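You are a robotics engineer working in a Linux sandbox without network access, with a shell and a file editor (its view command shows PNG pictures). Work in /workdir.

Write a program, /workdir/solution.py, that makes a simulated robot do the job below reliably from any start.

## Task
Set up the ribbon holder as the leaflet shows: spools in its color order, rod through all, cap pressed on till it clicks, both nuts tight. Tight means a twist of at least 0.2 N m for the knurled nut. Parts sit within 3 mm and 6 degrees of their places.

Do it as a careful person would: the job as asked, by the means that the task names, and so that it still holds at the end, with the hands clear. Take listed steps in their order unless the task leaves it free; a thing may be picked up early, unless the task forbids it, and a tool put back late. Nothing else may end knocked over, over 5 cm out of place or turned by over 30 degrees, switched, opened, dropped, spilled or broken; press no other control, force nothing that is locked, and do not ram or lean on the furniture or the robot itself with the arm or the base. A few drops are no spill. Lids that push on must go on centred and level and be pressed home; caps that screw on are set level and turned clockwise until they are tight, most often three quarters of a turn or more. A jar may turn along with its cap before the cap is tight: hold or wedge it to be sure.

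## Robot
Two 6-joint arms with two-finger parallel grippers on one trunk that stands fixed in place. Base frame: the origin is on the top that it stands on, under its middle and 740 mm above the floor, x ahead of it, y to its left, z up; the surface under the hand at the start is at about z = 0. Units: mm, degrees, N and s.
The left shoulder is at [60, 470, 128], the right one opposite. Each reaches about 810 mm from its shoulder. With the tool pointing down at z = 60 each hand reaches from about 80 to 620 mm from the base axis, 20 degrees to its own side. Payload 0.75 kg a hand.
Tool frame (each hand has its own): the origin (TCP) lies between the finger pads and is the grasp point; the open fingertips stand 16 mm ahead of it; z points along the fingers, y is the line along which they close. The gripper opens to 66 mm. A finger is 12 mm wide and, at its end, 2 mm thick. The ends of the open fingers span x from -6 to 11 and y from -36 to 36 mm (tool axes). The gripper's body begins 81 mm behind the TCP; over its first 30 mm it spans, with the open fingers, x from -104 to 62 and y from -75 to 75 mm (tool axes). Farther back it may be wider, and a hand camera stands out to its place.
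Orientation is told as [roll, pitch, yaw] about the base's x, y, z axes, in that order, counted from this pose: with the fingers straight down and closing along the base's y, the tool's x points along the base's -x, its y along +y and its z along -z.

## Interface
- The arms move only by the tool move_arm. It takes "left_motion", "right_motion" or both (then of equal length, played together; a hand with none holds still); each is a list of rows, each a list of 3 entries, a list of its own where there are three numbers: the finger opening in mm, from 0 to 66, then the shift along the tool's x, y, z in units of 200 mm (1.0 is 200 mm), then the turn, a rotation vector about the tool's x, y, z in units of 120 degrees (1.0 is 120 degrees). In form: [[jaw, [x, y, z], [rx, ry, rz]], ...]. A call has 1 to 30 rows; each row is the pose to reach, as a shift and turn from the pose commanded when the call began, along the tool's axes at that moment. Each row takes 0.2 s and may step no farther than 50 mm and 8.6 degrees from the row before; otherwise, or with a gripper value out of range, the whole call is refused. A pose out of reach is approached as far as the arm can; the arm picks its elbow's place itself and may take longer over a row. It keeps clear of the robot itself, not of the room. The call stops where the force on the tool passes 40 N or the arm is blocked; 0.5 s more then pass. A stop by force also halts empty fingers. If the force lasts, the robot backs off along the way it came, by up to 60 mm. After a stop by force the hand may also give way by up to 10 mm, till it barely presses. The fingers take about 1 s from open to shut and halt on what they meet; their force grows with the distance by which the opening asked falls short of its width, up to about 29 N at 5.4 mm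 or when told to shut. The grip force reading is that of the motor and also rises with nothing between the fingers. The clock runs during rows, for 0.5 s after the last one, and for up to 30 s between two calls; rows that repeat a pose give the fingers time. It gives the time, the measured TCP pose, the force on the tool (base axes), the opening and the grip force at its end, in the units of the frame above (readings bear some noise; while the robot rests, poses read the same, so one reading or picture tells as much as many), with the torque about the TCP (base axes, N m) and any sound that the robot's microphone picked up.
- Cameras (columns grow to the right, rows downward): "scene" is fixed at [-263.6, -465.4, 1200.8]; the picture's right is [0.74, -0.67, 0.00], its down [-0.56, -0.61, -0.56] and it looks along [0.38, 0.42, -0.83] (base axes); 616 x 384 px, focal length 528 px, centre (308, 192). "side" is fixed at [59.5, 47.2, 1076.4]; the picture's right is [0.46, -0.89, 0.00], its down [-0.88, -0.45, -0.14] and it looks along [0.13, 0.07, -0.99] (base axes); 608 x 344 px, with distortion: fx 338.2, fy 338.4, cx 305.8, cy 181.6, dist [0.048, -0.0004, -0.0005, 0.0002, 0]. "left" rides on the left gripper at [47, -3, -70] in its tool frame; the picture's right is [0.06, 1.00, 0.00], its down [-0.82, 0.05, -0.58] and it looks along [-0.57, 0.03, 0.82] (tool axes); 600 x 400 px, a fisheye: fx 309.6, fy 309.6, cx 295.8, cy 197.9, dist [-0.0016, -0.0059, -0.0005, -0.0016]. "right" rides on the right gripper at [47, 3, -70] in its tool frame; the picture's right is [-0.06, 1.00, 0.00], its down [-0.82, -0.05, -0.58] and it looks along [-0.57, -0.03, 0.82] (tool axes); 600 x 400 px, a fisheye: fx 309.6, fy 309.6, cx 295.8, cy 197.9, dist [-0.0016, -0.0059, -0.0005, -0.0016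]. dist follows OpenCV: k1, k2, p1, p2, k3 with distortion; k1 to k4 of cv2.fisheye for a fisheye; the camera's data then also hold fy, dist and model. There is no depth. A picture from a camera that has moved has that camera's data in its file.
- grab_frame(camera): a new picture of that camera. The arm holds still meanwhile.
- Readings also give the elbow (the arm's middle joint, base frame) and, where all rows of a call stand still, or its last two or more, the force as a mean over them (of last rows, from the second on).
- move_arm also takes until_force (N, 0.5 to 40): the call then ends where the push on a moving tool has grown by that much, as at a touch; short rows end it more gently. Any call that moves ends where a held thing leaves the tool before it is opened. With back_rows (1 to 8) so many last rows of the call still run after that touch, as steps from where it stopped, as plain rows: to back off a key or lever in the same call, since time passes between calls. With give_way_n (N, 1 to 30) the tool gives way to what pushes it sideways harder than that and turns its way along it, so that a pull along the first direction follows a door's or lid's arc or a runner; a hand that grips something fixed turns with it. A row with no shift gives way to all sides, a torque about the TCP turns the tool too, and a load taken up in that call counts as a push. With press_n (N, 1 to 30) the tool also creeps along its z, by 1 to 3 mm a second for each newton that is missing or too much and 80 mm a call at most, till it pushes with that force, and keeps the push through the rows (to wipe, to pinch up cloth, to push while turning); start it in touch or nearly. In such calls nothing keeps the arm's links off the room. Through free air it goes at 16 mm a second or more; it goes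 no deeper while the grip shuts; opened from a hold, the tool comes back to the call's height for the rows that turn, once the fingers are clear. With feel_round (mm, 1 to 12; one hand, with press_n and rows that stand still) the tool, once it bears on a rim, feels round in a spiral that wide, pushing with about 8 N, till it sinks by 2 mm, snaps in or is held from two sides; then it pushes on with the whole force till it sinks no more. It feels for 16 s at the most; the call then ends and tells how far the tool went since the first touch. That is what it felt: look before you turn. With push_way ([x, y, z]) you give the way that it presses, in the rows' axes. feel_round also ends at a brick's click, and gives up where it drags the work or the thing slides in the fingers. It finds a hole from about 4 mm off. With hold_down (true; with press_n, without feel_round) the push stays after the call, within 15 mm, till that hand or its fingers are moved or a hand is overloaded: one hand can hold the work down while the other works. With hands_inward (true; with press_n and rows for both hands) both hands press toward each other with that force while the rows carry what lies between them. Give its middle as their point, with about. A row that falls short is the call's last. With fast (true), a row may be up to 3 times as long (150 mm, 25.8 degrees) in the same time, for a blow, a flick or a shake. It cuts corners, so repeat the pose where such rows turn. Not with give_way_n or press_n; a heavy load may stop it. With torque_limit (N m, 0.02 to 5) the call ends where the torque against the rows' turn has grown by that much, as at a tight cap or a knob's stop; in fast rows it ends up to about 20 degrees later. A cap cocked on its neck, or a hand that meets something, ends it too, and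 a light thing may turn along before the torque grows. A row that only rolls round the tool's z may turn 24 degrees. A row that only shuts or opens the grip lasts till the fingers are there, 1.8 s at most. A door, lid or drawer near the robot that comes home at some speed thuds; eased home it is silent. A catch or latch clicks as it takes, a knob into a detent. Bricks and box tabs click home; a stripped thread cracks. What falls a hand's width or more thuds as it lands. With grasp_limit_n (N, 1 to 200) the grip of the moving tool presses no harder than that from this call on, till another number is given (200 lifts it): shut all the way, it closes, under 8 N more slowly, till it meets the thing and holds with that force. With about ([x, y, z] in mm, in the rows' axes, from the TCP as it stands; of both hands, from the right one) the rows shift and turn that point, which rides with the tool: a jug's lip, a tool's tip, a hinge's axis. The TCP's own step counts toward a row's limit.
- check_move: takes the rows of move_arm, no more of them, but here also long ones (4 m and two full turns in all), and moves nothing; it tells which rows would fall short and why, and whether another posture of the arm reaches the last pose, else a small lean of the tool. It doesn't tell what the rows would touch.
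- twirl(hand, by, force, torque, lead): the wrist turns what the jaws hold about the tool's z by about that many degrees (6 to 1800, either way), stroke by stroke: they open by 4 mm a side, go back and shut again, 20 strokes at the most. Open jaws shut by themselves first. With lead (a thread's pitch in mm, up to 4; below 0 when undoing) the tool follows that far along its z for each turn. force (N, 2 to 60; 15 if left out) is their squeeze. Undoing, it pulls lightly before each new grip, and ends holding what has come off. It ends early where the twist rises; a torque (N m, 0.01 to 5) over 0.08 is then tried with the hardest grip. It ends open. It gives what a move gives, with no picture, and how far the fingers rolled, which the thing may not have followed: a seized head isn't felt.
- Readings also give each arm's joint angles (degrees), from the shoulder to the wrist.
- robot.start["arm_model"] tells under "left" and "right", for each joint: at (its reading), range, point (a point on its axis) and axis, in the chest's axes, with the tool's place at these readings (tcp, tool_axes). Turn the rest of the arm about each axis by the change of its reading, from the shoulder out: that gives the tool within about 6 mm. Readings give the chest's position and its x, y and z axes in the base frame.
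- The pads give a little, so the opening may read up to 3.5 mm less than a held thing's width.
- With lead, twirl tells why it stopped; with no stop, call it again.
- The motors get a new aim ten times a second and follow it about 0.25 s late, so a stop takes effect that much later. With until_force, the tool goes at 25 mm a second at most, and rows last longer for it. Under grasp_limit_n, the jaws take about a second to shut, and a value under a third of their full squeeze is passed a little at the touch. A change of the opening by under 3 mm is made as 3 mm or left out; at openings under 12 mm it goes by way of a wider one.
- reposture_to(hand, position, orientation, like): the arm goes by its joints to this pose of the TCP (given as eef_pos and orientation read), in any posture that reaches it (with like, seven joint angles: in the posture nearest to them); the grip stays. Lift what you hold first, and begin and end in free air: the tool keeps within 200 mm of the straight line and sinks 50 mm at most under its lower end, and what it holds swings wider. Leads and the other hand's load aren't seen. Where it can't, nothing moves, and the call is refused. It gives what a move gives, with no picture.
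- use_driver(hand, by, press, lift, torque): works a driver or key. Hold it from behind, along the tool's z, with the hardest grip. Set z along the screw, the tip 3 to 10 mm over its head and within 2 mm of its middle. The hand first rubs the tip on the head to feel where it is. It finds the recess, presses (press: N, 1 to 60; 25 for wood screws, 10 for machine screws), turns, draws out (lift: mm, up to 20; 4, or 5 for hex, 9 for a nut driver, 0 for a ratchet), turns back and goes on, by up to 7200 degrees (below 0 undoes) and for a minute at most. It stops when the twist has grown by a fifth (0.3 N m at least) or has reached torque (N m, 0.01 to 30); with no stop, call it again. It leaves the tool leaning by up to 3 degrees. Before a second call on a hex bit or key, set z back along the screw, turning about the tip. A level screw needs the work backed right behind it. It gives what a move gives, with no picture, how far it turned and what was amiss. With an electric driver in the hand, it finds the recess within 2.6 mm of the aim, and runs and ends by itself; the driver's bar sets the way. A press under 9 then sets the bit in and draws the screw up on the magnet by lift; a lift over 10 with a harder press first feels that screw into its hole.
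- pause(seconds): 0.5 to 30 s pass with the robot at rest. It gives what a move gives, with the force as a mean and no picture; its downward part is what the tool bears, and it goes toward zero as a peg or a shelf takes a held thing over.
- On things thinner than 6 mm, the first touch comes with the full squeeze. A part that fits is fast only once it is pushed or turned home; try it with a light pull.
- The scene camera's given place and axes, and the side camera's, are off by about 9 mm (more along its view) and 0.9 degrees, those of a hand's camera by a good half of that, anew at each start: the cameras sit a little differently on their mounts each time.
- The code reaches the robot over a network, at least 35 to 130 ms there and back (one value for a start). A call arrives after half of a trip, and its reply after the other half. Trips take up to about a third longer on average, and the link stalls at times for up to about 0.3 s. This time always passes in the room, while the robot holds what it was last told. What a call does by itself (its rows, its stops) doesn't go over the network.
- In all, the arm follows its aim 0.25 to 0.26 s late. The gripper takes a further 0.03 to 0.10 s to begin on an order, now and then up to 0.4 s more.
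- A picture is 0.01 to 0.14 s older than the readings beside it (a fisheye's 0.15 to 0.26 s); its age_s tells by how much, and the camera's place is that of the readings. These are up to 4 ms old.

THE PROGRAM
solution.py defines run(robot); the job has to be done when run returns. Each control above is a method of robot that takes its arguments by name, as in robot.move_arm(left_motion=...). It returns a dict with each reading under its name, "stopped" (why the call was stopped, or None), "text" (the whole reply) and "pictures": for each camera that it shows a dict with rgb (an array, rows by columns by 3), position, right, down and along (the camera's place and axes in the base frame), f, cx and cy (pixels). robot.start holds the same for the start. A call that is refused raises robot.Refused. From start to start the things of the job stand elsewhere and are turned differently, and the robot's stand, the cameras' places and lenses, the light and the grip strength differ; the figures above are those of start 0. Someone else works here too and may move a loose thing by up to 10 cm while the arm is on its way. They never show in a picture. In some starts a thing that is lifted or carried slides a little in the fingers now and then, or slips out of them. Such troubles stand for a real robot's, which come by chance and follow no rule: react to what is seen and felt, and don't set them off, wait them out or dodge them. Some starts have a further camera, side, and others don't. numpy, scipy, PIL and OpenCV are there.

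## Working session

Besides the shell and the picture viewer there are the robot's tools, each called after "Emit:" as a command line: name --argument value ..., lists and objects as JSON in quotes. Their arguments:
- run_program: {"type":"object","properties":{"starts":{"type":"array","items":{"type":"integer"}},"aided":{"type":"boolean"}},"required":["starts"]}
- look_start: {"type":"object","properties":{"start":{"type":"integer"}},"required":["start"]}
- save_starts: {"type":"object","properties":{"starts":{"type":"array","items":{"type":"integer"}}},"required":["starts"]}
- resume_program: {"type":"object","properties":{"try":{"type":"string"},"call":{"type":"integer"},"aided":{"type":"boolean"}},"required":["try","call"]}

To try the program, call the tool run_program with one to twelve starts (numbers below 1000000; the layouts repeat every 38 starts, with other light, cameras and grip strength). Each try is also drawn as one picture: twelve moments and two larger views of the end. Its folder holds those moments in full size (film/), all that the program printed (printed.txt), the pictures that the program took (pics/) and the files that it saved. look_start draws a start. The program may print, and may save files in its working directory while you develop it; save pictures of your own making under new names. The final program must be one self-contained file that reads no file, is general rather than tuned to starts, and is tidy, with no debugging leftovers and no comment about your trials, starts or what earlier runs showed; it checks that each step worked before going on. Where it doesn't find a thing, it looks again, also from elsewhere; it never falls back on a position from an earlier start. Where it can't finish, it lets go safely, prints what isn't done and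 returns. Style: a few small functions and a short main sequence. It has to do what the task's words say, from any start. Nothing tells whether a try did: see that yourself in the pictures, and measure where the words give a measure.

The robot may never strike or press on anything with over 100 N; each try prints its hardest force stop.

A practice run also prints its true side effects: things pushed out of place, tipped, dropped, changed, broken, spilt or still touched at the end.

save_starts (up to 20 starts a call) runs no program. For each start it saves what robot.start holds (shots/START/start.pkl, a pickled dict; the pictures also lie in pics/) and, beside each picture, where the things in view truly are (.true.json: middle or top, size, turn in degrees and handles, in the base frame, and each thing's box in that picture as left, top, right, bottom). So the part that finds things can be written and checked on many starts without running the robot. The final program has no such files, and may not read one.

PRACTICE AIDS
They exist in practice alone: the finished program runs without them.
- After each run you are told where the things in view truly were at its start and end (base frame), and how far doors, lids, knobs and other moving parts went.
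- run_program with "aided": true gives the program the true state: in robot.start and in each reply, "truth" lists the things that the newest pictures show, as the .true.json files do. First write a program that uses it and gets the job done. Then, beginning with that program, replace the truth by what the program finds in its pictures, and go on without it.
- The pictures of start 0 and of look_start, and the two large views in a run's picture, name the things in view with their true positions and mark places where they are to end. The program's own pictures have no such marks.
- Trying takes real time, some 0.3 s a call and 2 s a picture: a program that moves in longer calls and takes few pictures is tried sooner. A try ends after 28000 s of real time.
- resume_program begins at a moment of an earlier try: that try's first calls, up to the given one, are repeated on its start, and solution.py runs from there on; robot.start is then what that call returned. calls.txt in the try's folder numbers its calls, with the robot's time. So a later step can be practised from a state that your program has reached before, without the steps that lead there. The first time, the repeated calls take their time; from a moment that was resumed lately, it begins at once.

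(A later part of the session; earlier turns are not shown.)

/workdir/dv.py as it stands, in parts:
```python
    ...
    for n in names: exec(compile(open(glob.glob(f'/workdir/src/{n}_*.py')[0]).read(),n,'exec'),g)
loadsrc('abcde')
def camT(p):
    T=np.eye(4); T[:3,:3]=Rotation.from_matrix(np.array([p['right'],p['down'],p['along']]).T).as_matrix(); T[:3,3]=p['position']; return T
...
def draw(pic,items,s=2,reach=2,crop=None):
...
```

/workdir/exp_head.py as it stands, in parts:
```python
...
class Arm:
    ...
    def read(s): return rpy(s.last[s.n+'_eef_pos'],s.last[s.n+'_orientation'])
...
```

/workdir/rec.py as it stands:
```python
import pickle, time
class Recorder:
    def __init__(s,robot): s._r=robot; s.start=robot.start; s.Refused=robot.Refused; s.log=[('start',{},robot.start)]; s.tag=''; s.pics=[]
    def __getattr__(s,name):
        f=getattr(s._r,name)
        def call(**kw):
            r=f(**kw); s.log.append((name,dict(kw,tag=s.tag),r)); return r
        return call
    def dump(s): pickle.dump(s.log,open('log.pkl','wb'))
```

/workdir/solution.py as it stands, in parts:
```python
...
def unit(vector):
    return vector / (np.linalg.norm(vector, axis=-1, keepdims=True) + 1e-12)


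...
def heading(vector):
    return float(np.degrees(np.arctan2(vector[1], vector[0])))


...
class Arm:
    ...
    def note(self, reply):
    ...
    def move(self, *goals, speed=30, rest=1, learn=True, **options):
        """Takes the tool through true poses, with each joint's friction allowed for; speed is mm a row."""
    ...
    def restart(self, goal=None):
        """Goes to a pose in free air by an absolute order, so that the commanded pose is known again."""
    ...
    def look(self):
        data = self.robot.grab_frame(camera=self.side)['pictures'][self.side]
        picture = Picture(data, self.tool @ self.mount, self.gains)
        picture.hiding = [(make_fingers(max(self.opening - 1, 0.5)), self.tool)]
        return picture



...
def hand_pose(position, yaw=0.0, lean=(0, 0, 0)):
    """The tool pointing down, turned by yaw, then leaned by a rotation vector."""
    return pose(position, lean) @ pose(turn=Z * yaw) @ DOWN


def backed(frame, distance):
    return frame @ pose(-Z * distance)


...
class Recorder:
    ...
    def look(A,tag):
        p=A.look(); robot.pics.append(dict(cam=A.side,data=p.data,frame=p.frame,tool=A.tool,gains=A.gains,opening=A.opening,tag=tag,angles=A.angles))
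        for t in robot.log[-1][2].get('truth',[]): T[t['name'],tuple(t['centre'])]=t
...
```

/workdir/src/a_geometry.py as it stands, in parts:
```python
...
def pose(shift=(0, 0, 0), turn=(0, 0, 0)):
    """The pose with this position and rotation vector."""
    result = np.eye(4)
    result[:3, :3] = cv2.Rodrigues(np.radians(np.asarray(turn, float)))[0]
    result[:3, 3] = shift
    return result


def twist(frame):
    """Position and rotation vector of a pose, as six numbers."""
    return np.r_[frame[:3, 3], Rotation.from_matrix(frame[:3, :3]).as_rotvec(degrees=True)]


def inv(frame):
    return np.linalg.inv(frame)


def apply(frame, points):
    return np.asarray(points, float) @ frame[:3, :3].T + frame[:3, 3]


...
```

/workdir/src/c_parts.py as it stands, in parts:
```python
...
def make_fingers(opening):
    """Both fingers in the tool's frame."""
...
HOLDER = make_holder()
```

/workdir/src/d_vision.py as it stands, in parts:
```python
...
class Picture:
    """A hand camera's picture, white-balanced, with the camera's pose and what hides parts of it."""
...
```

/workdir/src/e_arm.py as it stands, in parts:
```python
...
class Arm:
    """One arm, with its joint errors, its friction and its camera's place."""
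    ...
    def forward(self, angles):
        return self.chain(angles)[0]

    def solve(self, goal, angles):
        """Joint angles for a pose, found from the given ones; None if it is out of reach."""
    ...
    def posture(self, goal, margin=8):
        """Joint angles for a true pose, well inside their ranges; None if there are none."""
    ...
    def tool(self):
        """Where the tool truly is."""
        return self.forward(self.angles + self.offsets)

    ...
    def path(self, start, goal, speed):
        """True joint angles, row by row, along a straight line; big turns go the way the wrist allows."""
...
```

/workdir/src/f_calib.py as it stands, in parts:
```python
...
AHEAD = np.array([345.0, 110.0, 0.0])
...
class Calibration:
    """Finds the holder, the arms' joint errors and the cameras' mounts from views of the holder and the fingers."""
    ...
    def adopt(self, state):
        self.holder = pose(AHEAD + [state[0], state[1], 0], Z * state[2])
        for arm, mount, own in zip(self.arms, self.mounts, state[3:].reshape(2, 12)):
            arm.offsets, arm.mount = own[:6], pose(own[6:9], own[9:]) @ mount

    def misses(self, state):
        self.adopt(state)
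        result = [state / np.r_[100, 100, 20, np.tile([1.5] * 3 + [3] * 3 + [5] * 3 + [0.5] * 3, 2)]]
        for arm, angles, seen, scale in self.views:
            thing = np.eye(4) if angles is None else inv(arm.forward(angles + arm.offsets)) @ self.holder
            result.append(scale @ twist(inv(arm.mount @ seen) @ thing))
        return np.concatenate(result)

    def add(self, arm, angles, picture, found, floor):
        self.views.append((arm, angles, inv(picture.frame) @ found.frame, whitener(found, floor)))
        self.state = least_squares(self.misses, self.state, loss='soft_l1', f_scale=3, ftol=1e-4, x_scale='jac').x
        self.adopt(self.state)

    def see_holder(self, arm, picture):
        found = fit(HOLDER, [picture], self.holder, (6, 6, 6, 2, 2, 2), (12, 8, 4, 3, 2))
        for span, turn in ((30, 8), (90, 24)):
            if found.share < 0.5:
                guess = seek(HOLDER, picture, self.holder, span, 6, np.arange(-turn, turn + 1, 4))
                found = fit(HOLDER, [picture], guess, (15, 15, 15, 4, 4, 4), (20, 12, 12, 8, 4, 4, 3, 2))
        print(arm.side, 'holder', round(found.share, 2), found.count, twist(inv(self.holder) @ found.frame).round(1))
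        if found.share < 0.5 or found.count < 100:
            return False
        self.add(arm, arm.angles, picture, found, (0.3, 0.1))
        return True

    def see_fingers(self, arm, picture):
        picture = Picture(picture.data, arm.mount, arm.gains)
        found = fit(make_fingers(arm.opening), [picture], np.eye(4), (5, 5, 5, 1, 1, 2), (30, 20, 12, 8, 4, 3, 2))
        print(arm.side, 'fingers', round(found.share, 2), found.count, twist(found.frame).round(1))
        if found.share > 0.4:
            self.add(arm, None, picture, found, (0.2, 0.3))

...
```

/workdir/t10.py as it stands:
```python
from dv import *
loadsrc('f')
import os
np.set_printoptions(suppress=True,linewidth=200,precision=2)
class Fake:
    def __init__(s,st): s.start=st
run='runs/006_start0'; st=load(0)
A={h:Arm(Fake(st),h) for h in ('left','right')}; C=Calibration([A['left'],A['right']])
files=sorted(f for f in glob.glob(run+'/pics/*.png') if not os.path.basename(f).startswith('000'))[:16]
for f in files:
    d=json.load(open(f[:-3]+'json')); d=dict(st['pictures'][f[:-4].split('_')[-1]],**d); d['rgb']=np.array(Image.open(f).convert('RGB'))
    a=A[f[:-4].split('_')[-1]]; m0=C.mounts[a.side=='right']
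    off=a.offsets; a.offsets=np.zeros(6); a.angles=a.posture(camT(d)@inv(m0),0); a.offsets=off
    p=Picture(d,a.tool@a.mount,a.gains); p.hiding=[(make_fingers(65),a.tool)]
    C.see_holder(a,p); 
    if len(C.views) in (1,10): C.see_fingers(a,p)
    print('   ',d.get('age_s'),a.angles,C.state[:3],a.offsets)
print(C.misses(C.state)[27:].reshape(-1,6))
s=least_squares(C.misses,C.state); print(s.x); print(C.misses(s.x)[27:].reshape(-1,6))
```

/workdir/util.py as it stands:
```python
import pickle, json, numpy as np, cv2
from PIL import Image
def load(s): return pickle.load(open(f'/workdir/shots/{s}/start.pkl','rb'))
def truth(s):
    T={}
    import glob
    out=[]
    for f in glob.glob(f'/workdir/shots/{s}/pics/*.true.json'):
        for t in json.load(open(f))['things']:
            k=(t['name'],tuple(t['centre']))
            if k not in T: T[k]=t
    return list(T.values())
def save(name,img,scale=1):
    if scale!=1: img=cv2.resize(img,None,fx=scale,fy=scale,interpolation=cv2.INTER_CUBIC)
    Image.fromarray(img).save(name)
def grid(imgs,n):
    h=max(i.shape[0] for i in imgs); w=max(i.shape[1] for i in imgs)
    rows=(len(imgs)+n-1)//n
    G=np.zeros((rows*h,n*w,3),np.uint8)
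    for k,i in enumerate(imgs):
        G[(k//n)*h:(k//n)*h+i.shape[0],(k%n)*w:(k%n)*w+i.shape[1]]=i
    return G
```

```bash
cd /workdir && sed -i "s/^loadsrc('abcde')/loadsrc(sorted(f[13] for f in glob.glob('\/workdir\/src\/*.py')))/" dv.py && sed -i "/^loadsrc('f')/d" t10.py && python3 t10.py
```

```text
left holder 0.95 516 [-1.4  1.9 -0.8  1.3 -0.3  0.8]
left fingers 0.95 263 [ 0.3 -5.2 -0.4  0.2  0.1  1.3]
    0.209 [53.64 18.51 68.55 -0.05 94.59 -0.08] [ 0.86 -3.13  1.46] [ 0.01 -0.11 -0.12  0.88 -0.54 -0.05]
left holder 0.96 481 [ 1.1 -0.5  1.5 -0.   0.5  0.7]
    0.231 [42.97 20.79 77.54 13.93 85.98 37.53] [ 5.91 -1.64  2.29] [ 0.02  0.15 -0.49  0.2  -0.54  0.54]
left holder 0.93 502 [ 0.3 -2.8  0.6 -0.8 -0.5  0.1]
    0.207 [ 61.81   8.68  91.94 -11.61  72.95 111.88] [ 3.33 -0.59  0.64] [ 0.01 -0.02 -0.2   0.43 -0.17 -1.21]
left holder 0.92 635 [ 1.7  1.1  0.3  0.3 -0.4  0.2]
    0.227 [ 70.27   5.23 108.44 -30.54  56.79  63.01] [ 4.12 -0.85  1.48] [ 0.01 -0.15  0.07  0.37 -0.56 -0.45]
left holder 0.95 432 [ 0.7 -0.5  0.5 -0.5  0.  -0.1]
    0.214 [ 53.36 -11.08 114.17  -0.37  52.18 -39.62] [3.74 0.45 1.52] [ 0.01 -0.33  0.38  0.28 -0.61 -0.34]
left holder 0.93 501 [-0.  -0.4  0.5  0.2 -0.1 -0. ]
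    0.213 [  42.54   20.89   78.6    14.45   83.74 -102.35] [ 3.98 -0.15  1.35] [ 0.01 -0.25  0.28  0.28 -0.61 -0.51]
left holder 0.94 380 [ 1.1  1.1  0.  -0.3 -0.9 -0.1]
    0.219 [ 62.63  21.42  81.37 -15.3   80.85 -31.48] [ 4.36 -0.4   1.12] [ 0.01 -0.11  0.12  0.28 -0.54 -0.7 ]
left holder 0.96 539 [-0.2  0.1  0.3  0.1 -0.3  0.2]
    0.221 [46.3  15.7  90.22 10.57 71.78  1.34] [ 4.3  -0.47  1.28] [ 0.01 -0.04  0.04  0.3  -0.48 -0.57]
right holder 0.53 280 [  5.  -11.7  -4.3  -3.4  -0.   -2.5]
right fingers 0.68 208 [ 1.9  1.5 -6.3  0.1 -0.9 -0.1]
    0.235 [64.94 33.45 49.43  0.08 78.72 -0.15] [7.27 1.94 1.68] [-0.27 -0.81 -0.06  1.92 -1.18 -2.44]
right holder 0.87 601 [ 2.1 -9.2  1.8 -1.8  0.2 -1.2]
    0.231 [ 73.86  52.51  25.68 -18.49  91.56  58.74] [10.15  4.25  1.87] [ 0.13 -1.3   1.74  1.03 -4.26 -2.27]
right holder 0.91 496 [-1.7  0.8  0.9  1.  -0.5 -0.8]
    0.227 [58.21 41.08 45.63 11.09 80.51 93.96] [9.43 3.5  1.02] [ 0.22 -0.66  0.64  0.82 -3.34 -1.71]
right holder 0.92 515 [-1.6 -2.2 -1.5 -0.9 -0.   0. ]
    0.213 [53.8  45.4  45.61 23.19 78.03 17.47] [8.57 2.83 1.01] [-0.01 -0.66  0.55  1.53 -3.15 -1.98]
right holder 0.88 409 [ 0.8 -4.2 -2.2 -1.1 -0.4 -0.3]
    0.217 [ 64.98  28.14  63.53  -2.01  67.55 -38.05] [10.9   4.6   0.68] [-0.02 -0.03 -0.54  1.58 -2.92 -1.73]Traceback (most recent call last):
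  File "/workdir/t10.py", line 13, in <module>
    p=Picture(d,a.tool@a.mount,a.gains); p.hiding=[(make_fingers(65),a.tool)]
                ^^^^^^
  File "e", line 94, in tool
TypeError: unsupported operand type(s) for +: 'NoneType' and 'float'
```

```bash
cd /workdir && python3 - <<'E'
s=open('src/f_calib.py').read()
old=s[s.index("        self.state = least_squares(self.misses"):s.index("    def see_holder")]
new='''        for _ in range(3):
            miss = self.misses(self.state)
            slopes = np.array([self.misses(self.state + step) - miss for step in 0.01 * np.eye(27)]) * 100
            weight = np.r_[np.ones(27), 1 / np.hypot(1, miss[27:] / 3)]
            self.state -= np.linalg.solve(slopes * weight @ slopes.T, slopes * weight @ miss)
        self.adopt(self.state)

'''
open('src/f_calib.py','w').write(s.replace(old,new))
s=open('t10.py').read()
s=s.replace("off=a.offsets; a.offsets=np.zeros(6); a.angles=a.posture(camT(d)@inv(m0),0); a.offsets=off","off=a.offsets; a.offsets=np.zeros(6); a.angles=a.posture(camT(d)@inv(m0),-100); a.offsets=off")
open('t10.py','w').write(s)
E
python3 t10.py
```

```text
left holder 0.95 516 [-1.4  1.9 -0.8  1.3 -0.3  0.8]
left fingers 0.95 263 [ 0.3 -5.2 -0.4  0.2  0.1  1.3]
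    0.209 [53.64 18.51 68.55 -0.05 94.59 -0.08] [ 0.9  -3.11  1.43] [ 0.01 -0.11 -0.12  0.87 -0.54 -0.05]
left holder 0.96 481 [ 1.1 -0.4  1.5 -0.   0.5  0.7]
    0.231 [42.97 20.79 77.54 13.93 85.98 37.53] [ 5.91 -1.59  2.28] [ 0.02  0.14 -0.48  0.2  -0.54  0.57]
left holder 0.93 502 [ 0.4 -2.8  0.7 -0.7 -0.5  0.1]
    0.207 [ 61.81   8.68  91.94 -11.61  72.95 111.88] [ 3.33 -0.58  0.64] [ 0.01 -0.02 -0.19  0.43 -0.17 -1.17]
left holder 0.92 635 [ 1.7  1.1  0.3  0.3 -0.4  0.2]
    0.227 [ 70.27   5.23 108.44 -30.54  56.79  63.01] [ 4.11 -0.84  1.47] [ 0.01 -0.15  0.07  0.37 -0.56 -0.41]
left holder 0.95 432 [ 0.7 -0.5  0.5 -0.5  0.  -0.1]
    0.214 [ 53.36 -11.08 114.17  -0.37  52.18 -39.62] [3.74 0.45 1.51] [ 0.01 -0.33  0.38  0.28 -0.61 -0.31]
left holder 0.93 501 [-0.  -0.4  0.5  0.2 -0.1 -0. ]
    0.213 [  42.54   20.89   78.6    14.45   83.74 -102.35] [ 3.98 -0.16  1.35] [ 0.01 -0.25  0.27  0.28 -0.61 -0.48]
left holder 0.94 380 [ 1.1  1.1  0.  -0.3 -0.9 -0.1]
    0.219 [ 62.63  21.42  81.37 -15.3   80.85 -31.48] [ 4.36 -0.4   1.12] [ 0.01 -0.11  0.12  0.28 -0.54 -0.67]
left holder 0.96 539 [-0.2  0.1  0.3  0.1 -0.3  0.2]
    0.221 [46.3  15.7  90.22 10.57 71.78  1.34] [ 4.3  -0.47  1.28] [ 0.01 -0.04  0.04  0.3  -0.48 -0.54]
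right holder 0.53 279 [  5.  -11.7  -4.3  -3.4  -0.   -2.5]
right fingers 0.68 208 [ 1.9  1.5 -6.3  0.1 -0.9 -0.1]
    0.235 [64.94 33.45 49.43  0.08 78.72 -0.15] [7.21 1.89 1.67] [-0.26 -0.81 -0.07  1.91 -1.16 -2.41]
right holder 0.88 602 [ 2.1 -9.2  1.8 -1.8  0.2 -1.2]
    0.231 [ 73.86  52.51  25.68 -18.49  91.56  58.74] [9.92 4.05 1.8 ] [ 0.15 -1.29  1.72  1.04 -4.2  -2.2 ]
right holder 0.91 496 [-1.8  0.7  0.7  0.9 -0.5 -0.8]
    0.227 [58.21 41.08 45.63 11.09 80.51 93.96] [9.44 3.51 1.03] [ 0.22 -0.66  0.64  0.84 -3.34 -1.72]
right holder 0.92 515 [-1.6 -2.2 -1.4 -0.9 -0.   0. ]
    0.213 [53.8  45.4  45.61 23.19 78.03 17.47] [8.5  2.76 1.01] [-0.01 -0.67  0.58  1.53 -3.16 -1.98]
right holder 0.88 409 [ 0.9 -4.3 -2.3 -1.1 -0.4 -0.3]
    0.217 [ 64.98  28.14  63.53  -2.01  67.55 -38.05] [10.77  4.5   0.69] [-0.02 -0.06 -0.48  1.58 -2.93 -1.73]Traceback (most recent call last):
  File "/workdir/t10.py", line 13, in <module>
    p=Picture(d,a.tool@a.mount,a.gains); p.hiding=[(make_fingers(65),a.tool)]
                ^^^^^^
  File "e", line 94, in tool
TypeError: unsupported operand type(s) for +: 'NoneType' and 'float'
```

```bash
cd /workdir && python3 t4.py 2>&1 | head -14; grep -n . runs/006_start0/calls.txt | sed -n 20,44p | cut -c1-150
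```

```text
004_start0 left fk-read [ 0.05  0.   -0.02  0.01  0.01 -0.01] [0.22 0.24 0.24 0.04 0.05 0.05]
004_start0 right fk-read [-0.    0.09  0.15  0.03 -0.    0.01] [0.28 0.22 0.32 0.05 0.05 0.06]
off holder [350.64 112.29   0.57   0.45] rms [0.33 0.25 0.41 0.11 0.12 0.17] [0.58 0.41 0.27 0.1  0.11 0.16]
   off [-0.65 -0.29  0.3   0.65 -0.48 -1.26] mount [-0.64  5.99 -1.34  0.18 -0.47  0.04] flex [-0.  0. -0.  0. -0.  0.] lash [0. 0. 0. 0. 0. 0.]
   off [ 0.12 -1.19  0.68  1.89 -2.87 -1.68] mount [ 1.05 -2.57  7.18 -0.36  0.09 -0.05] flex [0. 0. 0. 0. 0. 0.] lash [0. 0. 0. 0. 0. 0.]
off+flex holder [350.13 112.1    0.54   0.49] rms [0.34 0.25 0.39 0.1  0.11 0.17] [0.57 0.37 0.27 0.09 0.12 0.14]
   off [-0.58 -0.46  0.31  0.65 -0.44 -1.22] mount [-0.64  5.98 -1.08  0.18 -0.47  0.03] flex [-0.    0.02 -0.    0.4  -0.02  0.  ] lash [ 0. -0. -0.  0. -0.  0.]
   off [ 0.16 -1.79  0.26  1.91 -2.92 -1.6 ] mount [ 1.11 -2.61  7.92 -0.34  0.11 -0.04] flex [-0.    0.05  0.11  0.64  0.22 -0.  ] lash [0. 0. 0. 0. 0. 0.]
off+flex+lash holder [349.95 111.97   0.48   0.49] rms [0.34 0.26 0.31 0.11 0.1  0.16] [0.48 0.35 0.28 0.11 0.12 0.11]
   off [-0.56 -0.64  0.52  0.63 -0.46 -1.27] mount [-0.64  6.   -1.23  0.18 -0.47  0.04] flex [ 0.    0.04 -0.04  0.42 -0.05  0.  ] lash [-0.01 -0.04 -0.01  0.02 -0.   -0.04]
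   off [ 0.21 -1.78  0.1   1.83 -2.95 -1.46] mount [ 1.18 -2.65  7.45 -0.35  0.11 -0.04] flex [-0.    0.05  0.15  0.49  0.01 -0.  ] lash [-0.03 -0.02 -0.05 -0.09 -0.06 -0.09]
004_start2 left fk-read [-0.03 -0.01 -0.02  0.01  0.   -0.  ] [0.24 0.24 0.29 0.06 0.04 0.04]
004_start2 right fk-read [ 0.   -0.05 -0.1  -0.   -0.   -0.  ] [0.29 0.3  0.23 0.04 0.04 0.05]
off holder [338.69 107.04  -0.04  -0.07] rms [0.23 0.29 0.21 0.08 0.06 0.05] [0.22 0.26 0.16 0.06 0.05 0.05]
20:20 36.1 s move_arm
21:21 36.2 s grab_frame
22:22 39.9 s move_arm
23:23 40.0 s grab_frame
24:24 43.3 s move_arm
25:25 43.3 s grab_frame
26:26 46.9 s move_arm
27:27 47.0 s grab_frame
28:28 50.9 s move_arm
29:29 51.0 s grab_frame
30:30 54.2 s move_arm
31:31 54.2 s grab_frame
32:32 57.4 s move_arm
33:33 57.4 s grab_frame
34:34 61.2 s move_arm
35:35 61.2 s grab_frame
36:36 65.1 s move_arm
37:37 67.8 s move_arm
38:38 67.9 s grab_frame
39:39 69.6 s move_arm
40:40 69.7 s grab_frame
41:41 71.4 s move_arm
42:42 71.5 s grab_frame
43:43 73.6 s move_arm
44:44 73.7 s grab_frame
```

```bash
cd /workdir && cat > t10.py <<'E'
from dv import *
import os,io,contextlib
np.set_printoptions(suppress=True,linewidth=200,precision=2)
class Fake:
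    def __init__(s,st): s.start=st
def getviews(run,start):
    st=load(start)
    A={h:Arm(Fake(st),h) for h in ('left','right')}; C=Calibration([A['left'],A['right']])
    files=sorted(f for f in glob.glob(run+'/pics/*.png') if not os.path.basename(f).startswith('000'))[:16]
    pics=[]
    for f in files:
        d=json.load(open(f[:-3]+'json')); d=dict(st['pictures'][f[:-4].split('_')[-1]],**d); d['rgb']=np.array(Image.open(f).convert('RGB'))
        a=A[f[:-4].split('_')[-1]]; m0=C.mounts[a.side=='right']; G=camT(d)@inv(m0)
        off=a.offsets; a.offsets=np.zeros(6); q=a.posture(G,-100); a.offsets=off
        if q is None:
            q=least_squares(lambda q:twist(inv(a.forward(q))@G),[60,40,50,0,70,-60]).x; print('ls',q,twist(inv(a.forward(q))@G))
        a.angles=q
        p=Picture(d,a.tool@a.mount,a.gains); p.hiding=[(make_fingers(65),a.tool)]; pics.append(p)
        with contextlib.redirect_stdout(io.StringIO()):
            C.see_holder(a,p)
            if len(C.views) in (1,10): C.see_fingers(a,p)
    return C,pics
if __name__=='__main__':
  for run,start in (('runs/006_start0',0),):
    C,pics=getviews(run,start); print(C.state)
    for (arm,angles,seen,scale) in C.views:
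        thing = np.eye(4) if angles is None else inv(arm.forward(angles + arm.offsets)) @ C.holder
        print(arm.side,angles,twist(inv(arm.mount @ seen) @ thing), np.sqrt(np.diag(inv(scale.T@scale))))
    ims=[]
    for p,v in zip(pics,[v for v in C.views if v[1] is not None]): ims.append(draw(p,[(HOLDER,p.frame@v[2])],1))
    save('v/a.png',grid(ims[:4]+ims[8:],3))
E
python3 t10.py
```

```text
ls [ 72.74  59.08  11.22 -18.3   99.09 -84.33] [-0.   -0.04 -0.01 -0.14  0.01  0.  ]
[ 9.96  3.67 -0.17 -0.8  -0.02  0.06  0.16 -0.48 -2.56 -0.35  5.59 -0.41  0.21 -0.5  -0.61  0.09 -0.45  0.31  1.59 -3.48 -0.72  1.01 -2.87  5.52 -0.08  0.33 -0.03]
left [53.64 18.51 68.55 -0.05 94.59 -0.08] [ 0.38  0.72  0.52 -0.33  0.48  0.18] [0.43 0.46 0.77 0.79 0.65 0.26]
left None [ 0.1  -0.34  0.93 -0.34  0.34 -0.69] [0.25 0.26 0.46 0.51 0.45 0.44]
left [42.97 20.79 77.54 13.93 85.98 37.53] [ 0.01  0.   -0.02 -0.01  0.46 -0.48] [0.39 0.36 0.52 0.46 0.57 0.17]
left [ 61.81   8.68  91.94 -11.61  72.95 111.88] [-0.55  0.46  0.16 -0.57  0.73 -0.24] [0.48 0.39 0.58 0.61 0.49 0.34]
left [ 70.27   5.23 108.44 -30.54  56.79  63.01] [-0.36 -0.4  -0.4  -0.81  0.64 -0.04] [0.46 0.36 0.43 0.37 0.28 0.31]
left [ 53.36 -11.08 114.17  -0.37  52.18 -39.62] [-0.25  0.02 -0.27 -0.28  0.59 -0.15] [0.4  0.7  0.78 0.51 0.55 0.25]
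left [  42.54   20.89   78.6    14.45   83.74 -102.35] [ 0.09  0.21 -0.22  0.02  0.28 -0.06] [0.41 0.43 0.57 0.33 0.32 0.22]
left [ 62.63  21.42  81.37 -15.3   80.85 -31.48] [-0.54 -0.82  0.07 -0.31  0.45 -0.15] [0.34 0.48 0.6  0.47 0.46 0.2 ]
left [46.3  15.7  90.22 10.57 71.78  1.34] [ 0.19  0.08 -0.25  0.03  0.65 -0.31] [0.35 0.37 0.5  0.37 0.4  0.18]
right [64.94 33.45 49.43  0.08 78.72 -0.15] [-0.55 -9.07 -0.38 -0.18  0.17  0.07] [0.56 1.09 1.03 0.93 0.91 0.45]
right None [-0.15  0.26  1.15 -0.14  0.47  0.07] [0.24 0.25 0.41 0.47 0.47 0.43]
right [ 73.86  52.51  25.68 -18.49  91.56  58.74] [-0.33 -0.24  0.07  0.01  0.47 -0.  ] [0.46 0.35 0.47 0.47 0.34 0.33]
right [58.21 41.08 45.63 11.09 80.51 93.96] [ 1.39 -0.29 -0.25 -0.07  0.1   0.26] [0.37 0.37 0.49 0.46 0.6  0.2 ]
right [53.8  45.4  45.61 23.19 78.03 17.47] [ 0.14  0.17 -0.11  0.43  0.07  0.29] [0.35 0.48 0.52 0.29 0.41 0.16]
right [ 64.98  28.14  63.53  -2.01  67.55 -38.05] [-0.39  0.51  0.6   0.01  0.37  0.15] [0.36 0.73 0.74 0.45 0.56 0.24]
right [ 72.74  59.08  11.22 -18.3   99.09 -84.33] [-0.51  2.43  5.52  0.73  0.54 -0.39] [0.34 0.38 0.56 0.42 0.41 0.16]
right [ 57.07  54.91  25.84  14.9   90.2  -51.23] [ 0.34 -1.9  -0.62  0.02  0.29  0.38] [0.37 0.63 0.6  0.32 0.32 0.23]
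right [ 69.96  52.77  28.23 -12.74  88.65  15.47] [-0.7   0.01 -0.34  0.02  0.48 -0.03] [0.45 0.43 0.53 0.42 0.39 0.27]
```

View /workdir/v/a.png

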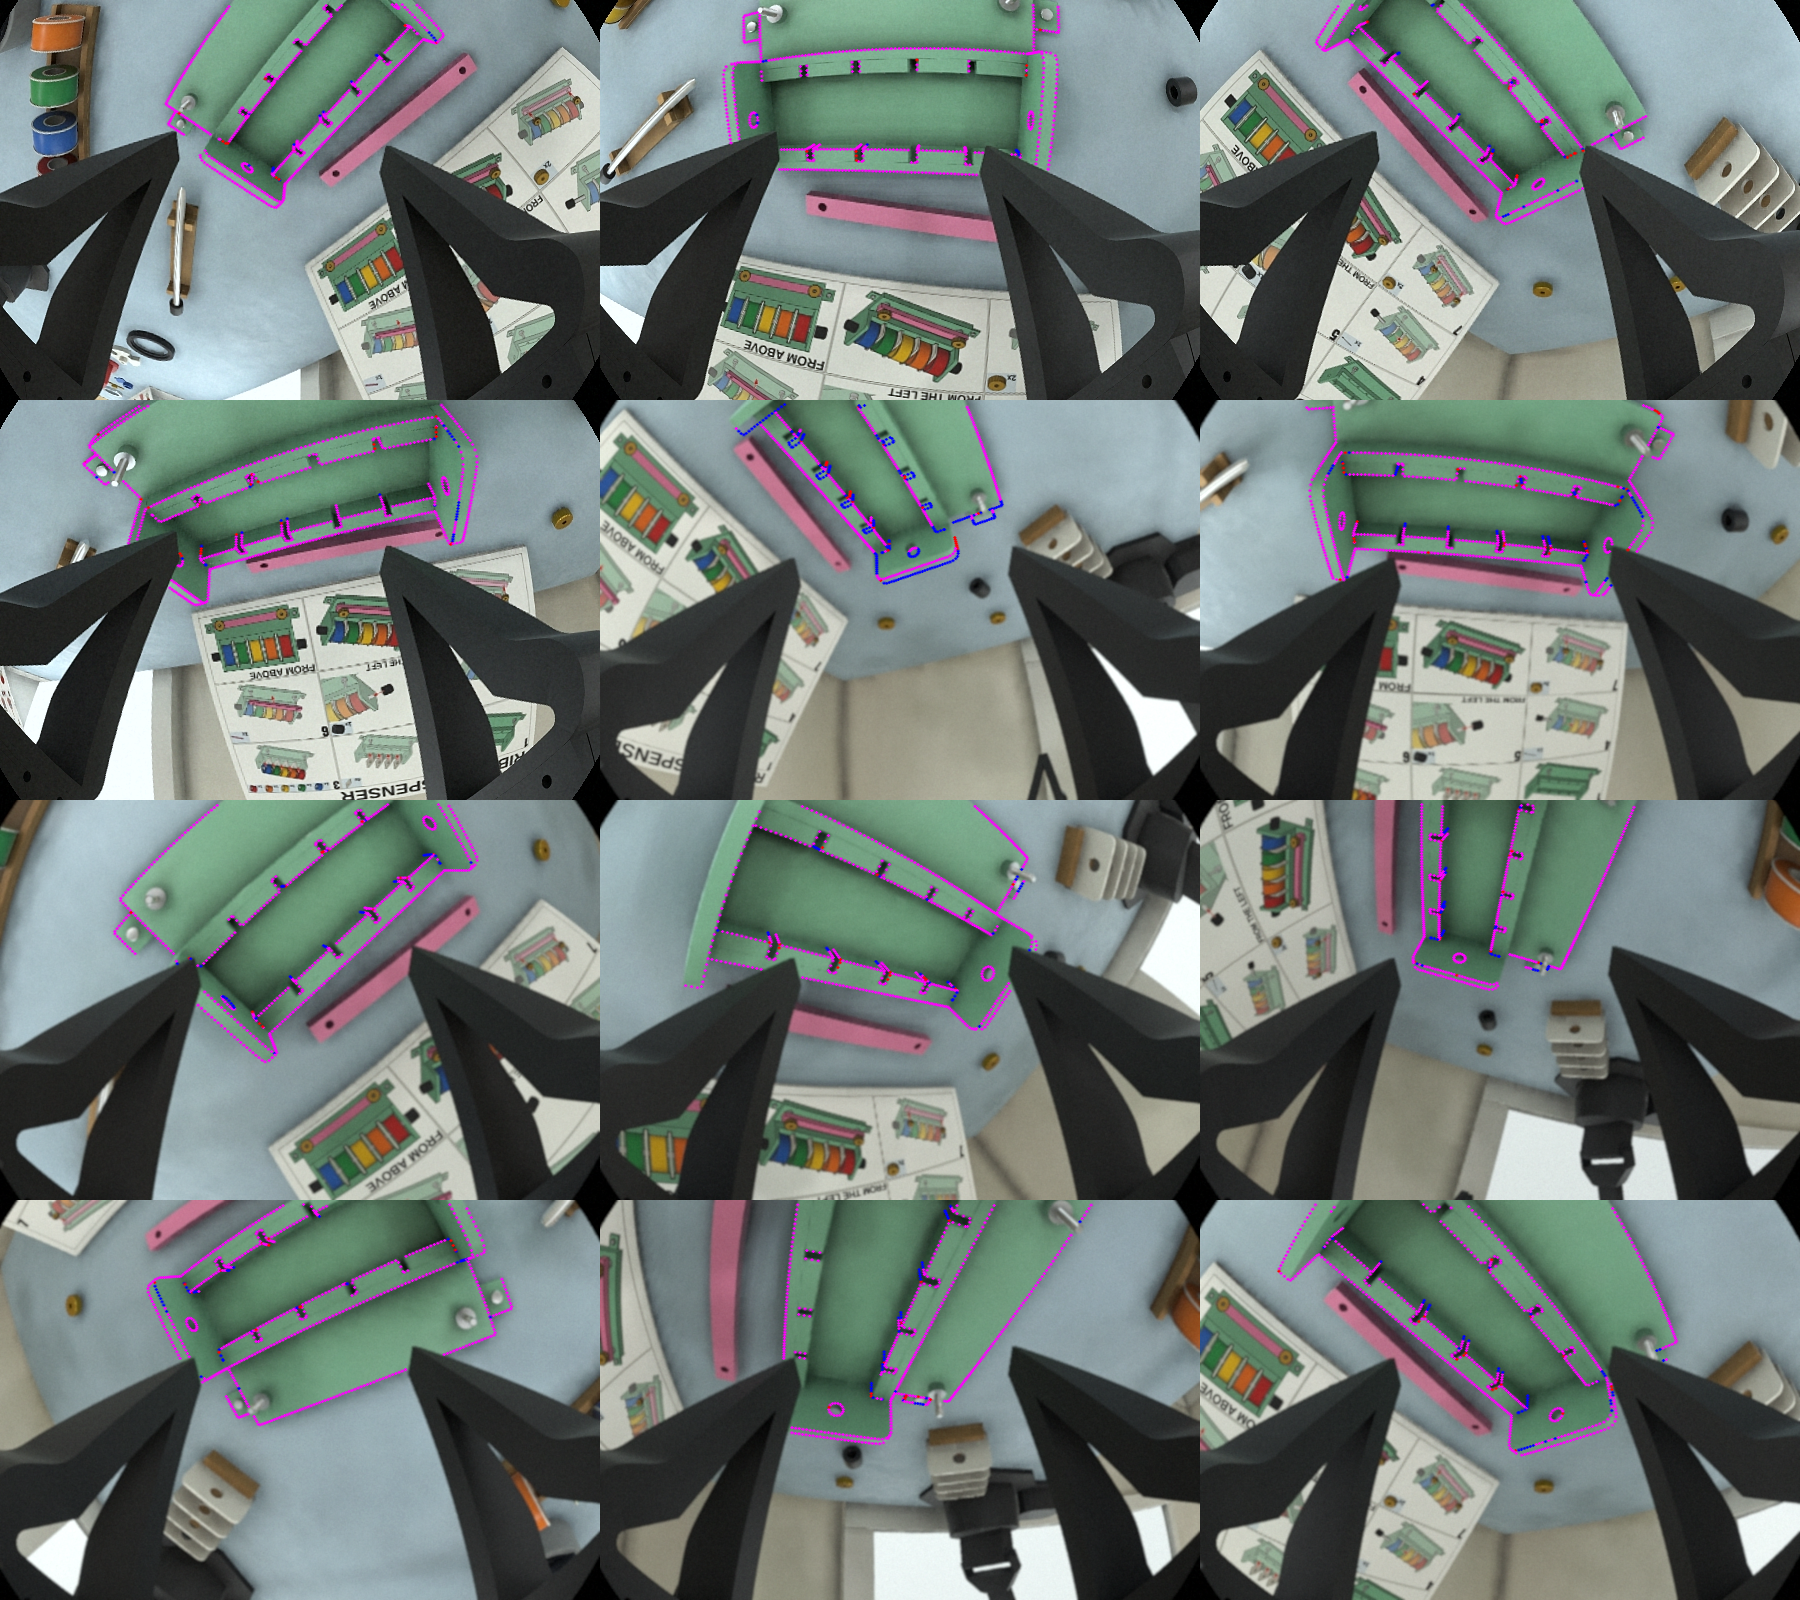

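```bash
cd /workdir && cat > t11.py <<'E'
from t10 import *
def grav(arm,q):
    frame=arm.chest; fr=[]
    for axis,point,change in zip(arm.axes,arm.points,q-arm.rest):
        t=pose(turn=axis*change); t[:3,3]=point-t[:3,:3]@point; frame=frame@t; fr.append((frame[:3,:3]@axis,apply(frame,point)))
    T=frame@arm.home
    el=fr[2][1]; wr=fr[4][1]; pts=[((fr[1][1]+el)/2,1,1.),((el+wr)/2,2,1.2),(wr+T[:3,2]*90,5,1.0)]
    return np.array([sum(a@np.cross((c-p)/1000,-Z*9.8*m) for c,k,m in pts if k>=j) for j,(a,p) in enumerate(fr)])
for run,start in (('runs/006_start0',0),('runs/006_start2',2)):
    C,pics=getviews(run,start)
    for arm,m0 in zip(C.arms,C.mounts):
        V=[v for v in C.views if v[0] is arm]
        if start==0 and arm.side=='right': V=V[1:]
        G=[None if v[1] is None else grav(arm,v[1]) for v in V]
        for flex in (0,1):
            def res(x,raw=False):
                H=pose(AHEAD+x[:3],x[3:6]); M=pose(x[12:15],x[15:18])@m0; r=[]
                for (a,q,seen,scale),g in zip(V,G):
                    thing=np.eye(4) if q is None else inv(arm.forward(q+x[6:12]+flex*x[18:24]*g))@H
                    e=twist(inv(M@seen)@thing); r.append(e if raw else scale@e)
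                if raw: return np.array(r)
                return np.r_[np.concatenate(r),x/np.r_[100,100,5,1,1,20,[1.5]*3,[3]*3,[5]*3,[.5]*3,[.5]*6]]
            s=least_squares(res,np.zeros(24)); print(start,arm.side,flex,'cost',round(s.cost,1),s.x[:6],s.x[6:12],s.x[12:18],s.x[18:]*flex); print('   rms',np.sqrt((res(s.x,True)**2).mean(0)))
            if start==0 and arm.side=='right': print(res(s.x,True))
E
python3 t11.py
```

```text
ls [ 72.74  59.08  11.22 -18.3   99.09 -84.33] [-0.   -0.04 -0.01 -0.14  0.01  0.  ]
0 left 0 cost 17.1 [ 5.83 -0.94  6.39 -0.36 -0.94  0.4 ] [ 0.01 -0.92  0.14  0.14 -0.44 -1.45] [-0.37  5.33 -0.03  0.07 -0.5  -0.75] [0. 0. 0. 0. 0. 0.]
   rms [0.26 0.31 0.27 0.19 0.17 0.24]
0 left 1 cost 13.1 [ 5.65 -0.29  1.85  0.08 -0.66  0.32] [ 0.01 -0.15  0.16  0.1  -0.3  -1.53] [-0.41  5.3   0.46  0.05 -0.48 -0.77] [-0.   -0.01 -0.06  0.43  0.34 -0.  ]
   rms [0.17 0.28 0.18 0.17 0.18 0.23]
0 right 0 cost 111.6 [14.13  5.01  5.78  0.38 -0.93 -1.41] [ 0.03 -1.07  0.48  1.21 -3.99  0.24] [ 0.98 -2.69  6.01  0.06  0.45  0.06] [0. 0. 0. 0. 0. 0.]
   rms [0.64 0.89 1.65 0.41 0.31 0.29]
[[-0.1   0.06  0.65 -0.29  0.36 -0.02]
 [ 0.33 -0.87 -0.96 -0.61 -0.05 -0.23]
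 [ 1.4  -0.1  -0.34 -0.22 -0.54  0.13]
 [ 0.3   1.    0.4   0.67 -0.47  0.19]
 [-0.73  0.37 -0.43 -0.44 -0.06 -0.01]
 [-0.62  1.36  4.25 -0.11  0.3  -0.6 ]
 [ 0.24 -1.57 -0.51 -0.   -0.01  0.43]
 [-0.3  -0.34 -1.26 -0.47  0.12 -0.19]]
0 right 1 cost 84.8 [12.44  3.18 -0.69 -0.3  -0.69 -0.47] [ 0.03 -1.39 -6.55  1.3  -3.22 -0.67] [ 0.98 -2.63  6.47  0.03  0.4   0.05] [ 0.    0.09  1.35  0.67 -0.54 -0.  ]
   rms [0.48 0.83 1.26 0.27 0.23 0.2 ]
[[-0.11  0.01  0.19 -0.25  0.41 -0.01]
 [ 0.49 -0.92 -1.02 -0.33 -0.15 -0.02]
 [ 1.14  0.05 -0.4  -0.14 -0.38  0.09]
 [-0.01  0.91  0.45  0.56 -0.23  0.06]
 [-0.5   0.73 -0.21 -0.2   0.    0.07]
 [-0.23  1.08  3.15 -0.01  0.14 -0.43]
 [-0.07 -1.45 -0.61 -0.07  0.1   0.32]
 [-0.1  -0.3  -0.97 -0.21 -0.01 -0.05]]
2 left 0 cost 9.7 [-11.1   -7.39   1.13  -0.32  -0.05  -0.44] [-0.03 -0.34  0.56  3.08  1.69  1.  ] [-7.76  3.82 -0.17 -0.23 -0.44  0.07] [0. 0. 0. 0. 0. 0.]
   rms [0.19 0.26 0.25 0.16 0.22 0.11]
2 left 1 cost 8.5 [-10.86  -7.35  -0.61  -0.13   0.06  -0.45] [-0.03  0.2   1.17  3.05  1.82  1.  ] [-7.77  3.82  0.02 -0.23 -0.44  0.07] [-0.   -0.02 -0.19  0.15  0.27 -0.  ]
   rms [0.17 0.22 0.21 0.14 0.23 0.08]
2 right 0 cost 9.7 [ 2.98 -0.53  4.57  0.65 -0.15 -1.2 ] [ 0.01 -0.38  0.26 -1.8   1.63 -0.5 ] [-1.14 -3.34  2.54  0.04 -0.46 -0.32] [0. 0. 0. 0. 0. 0.]
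   rms [0.26 0.23 0.32 0.2  0.18 0.12]
2 right 1 cost 6.0 [ 2.21 -2.65 -0.09  0.09 -0.03 -0.92] [ 0.01 -0.02  0.14 -1.82  1.89 -0.8 ] [-1.12 -3.3   2.88  0.07 -0.48 -0.3 ] [ 0.   -0.    0.02  0.52  0.1   0.  ]
   rms [0.12 0.2  0.22 0.16 0.18 0.07]
```

```bash
cd /workdir && cat > exp4.py <<'E'
def run(robot):
    np.set_printoptions(suppress=True,linewidth=200,precision=2)
    import sys; sys.stdout=open('notes.txt','w')
    robot=Recorder(robot); L=Arm(robot,'left'); R=Arm(robot,'right')
    R.restart(hand_pose([280,-300,250])); L.restart(hand_pose([280,380,250]))
    arm=R; H=pose((352,112,0)); out_=[]
    for rep in range(2):
      for yaw, sideways, extra, distance in ((0, 0, 0, 190), (50, -15, 0, 130), (100, 10, 10, 150), (30, 20, 20, 110),
                                               (-40, 0, 25, 170), (-90, -15, 0, 120), (-45, 15, 0, 100),
                                               (10, -10, 5, 100))[::1-2*rep]:
        target = H[:3, 3] + [-20, -20*rep, 30]
        out = unit((target - arm.shoulder) * [1, 1, 0])
        views = [backed(hand_pose(target, heading(out) + yaw * np.sign(arm.shoulder[1]),
                                  np.cross(out, Z) * (lean + extra) + out * sideways), distance)
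                 for lean in range(0, 46 - extra, 5)]
        views = [view for view in views if arm.posture(view) is not None and view[2, 3] > 110]
        if not views: continue
        arm.move(views[0])
        for k in range(3):
            p=arm.look(); out_.append(dict(data=p.data,angles=arm.angles,command=arm.command,k=k,gains=arm.gains))
            print(k,arm.angles,arm.command-arm.angles,np.array(p.data['position'])-p.frame[:3,3])
            arm.note(robot.pause(seconds=.6+k))
    pickle.dump(out_,open('pics.pkl','wb')); sys.stdout.flush()
E
cat src/[a-f]_*.py rec.py exp4.py > solution.py; python3 -c "import solution"
```

```text
(no output)
```

Emit:
run_program --starts '[0]' --aided true

```text
start 0: the program ran to its end; ended at 155 s after 114 calls; force stops 0; side effects: none; picture: runs/007_start0/film.png
truly, at the start (base frame, mm): spool divider middle [158.0, 368.0, 27.0], turned -61.0 degrees; spool divider middle [174.0, 338.0, 27.0], turned -61.0 degrees; spool divider middle [191.0, 308.0, 27.0], turned -61.0 degrees; spool divider middle [207.0, 279.0, 27.0], turned -61.0 degrees; small ribbon spool middle [168.0, -135.0, 33.0], turned -160.0 degrees; small ribbon spool middle [112.0, 20.0, 33.0], turned -160.0 degrees; small ribbon spool middle [187.0, -186.0, 33.0], turned -160.0 degrees; small ribbon spool middle [131.0, -31.0, 33.0], turned -160.0 degrees; small ribbon spool middle [149.0, -83.0, 33.0], turned -160.0 degrees; spool rod middle [355.0, -167.0, 22.0], turned -158.0 degrees; guide bar middle [436.0, 134.0, 6.0], turned -96.0 degrees; rod cap middle [309.0, 354.0, 11.0], turned -156.0 degrees; knurled nut middle [468.0, 377.0, 7.0], turned 56.0 degrees; knurled nut middle [303.0, 461.0, 7.0], turned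 140.0 degrees; divider block middle [183.0, 323.0, 8.0], turned -61.0 degrees; spool cradle middle [148.0, -83.0, 7.0], turned -70.0 degrees
truly, at the end (base frame, mm): spool divider middle [158.0, 368.0, 27.0], turned -61.0 degrees; spool divider middle [174.0, 338.0, 27.0], turned -61.0 degrees; spool divider middle [191.0, 308.0, 27.0], turned -61.0 degrees; spool divider middle [207.0, 279.0, 27.0], turned -61.0 degrees; small ribbon spool middle [168.0, -135.0, 33.0], turned -160.0 degrees; small ribbon spool middle [112.0, 20.0, 33.0], turned -160.0 degrees; small ribbon spool middle [187.0, -186.0, 33.0], turned -160.0 degrees; small ribbon spool middle [131.0, -31.0, 33.0], turned -160.0 degrees; small ribbon spool middle [149.0, -83.0, 33.0], turned -160.0 degrees; spool rod middle [355.0, -167.0, 22.0], turned -158.0 degrees; guide bar middle [436.0, 134.0, 6.0], turned -96.0 degrees; rod cap middle [309.0, 354.0, 11.0], turned -156.0 degrees; knurled nut middle [468.0, 377.0, 7.0], turned 56.0 degrees; knurled nut middle [303.0, 461.0, 7.0], turned 140.0 degrees; divider block middle [183.0, 323.0, 8.0], turned -61.0 degrees; spool cradle middle [148.0, -83.0, 7.0], turned -70.0 degrees
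```

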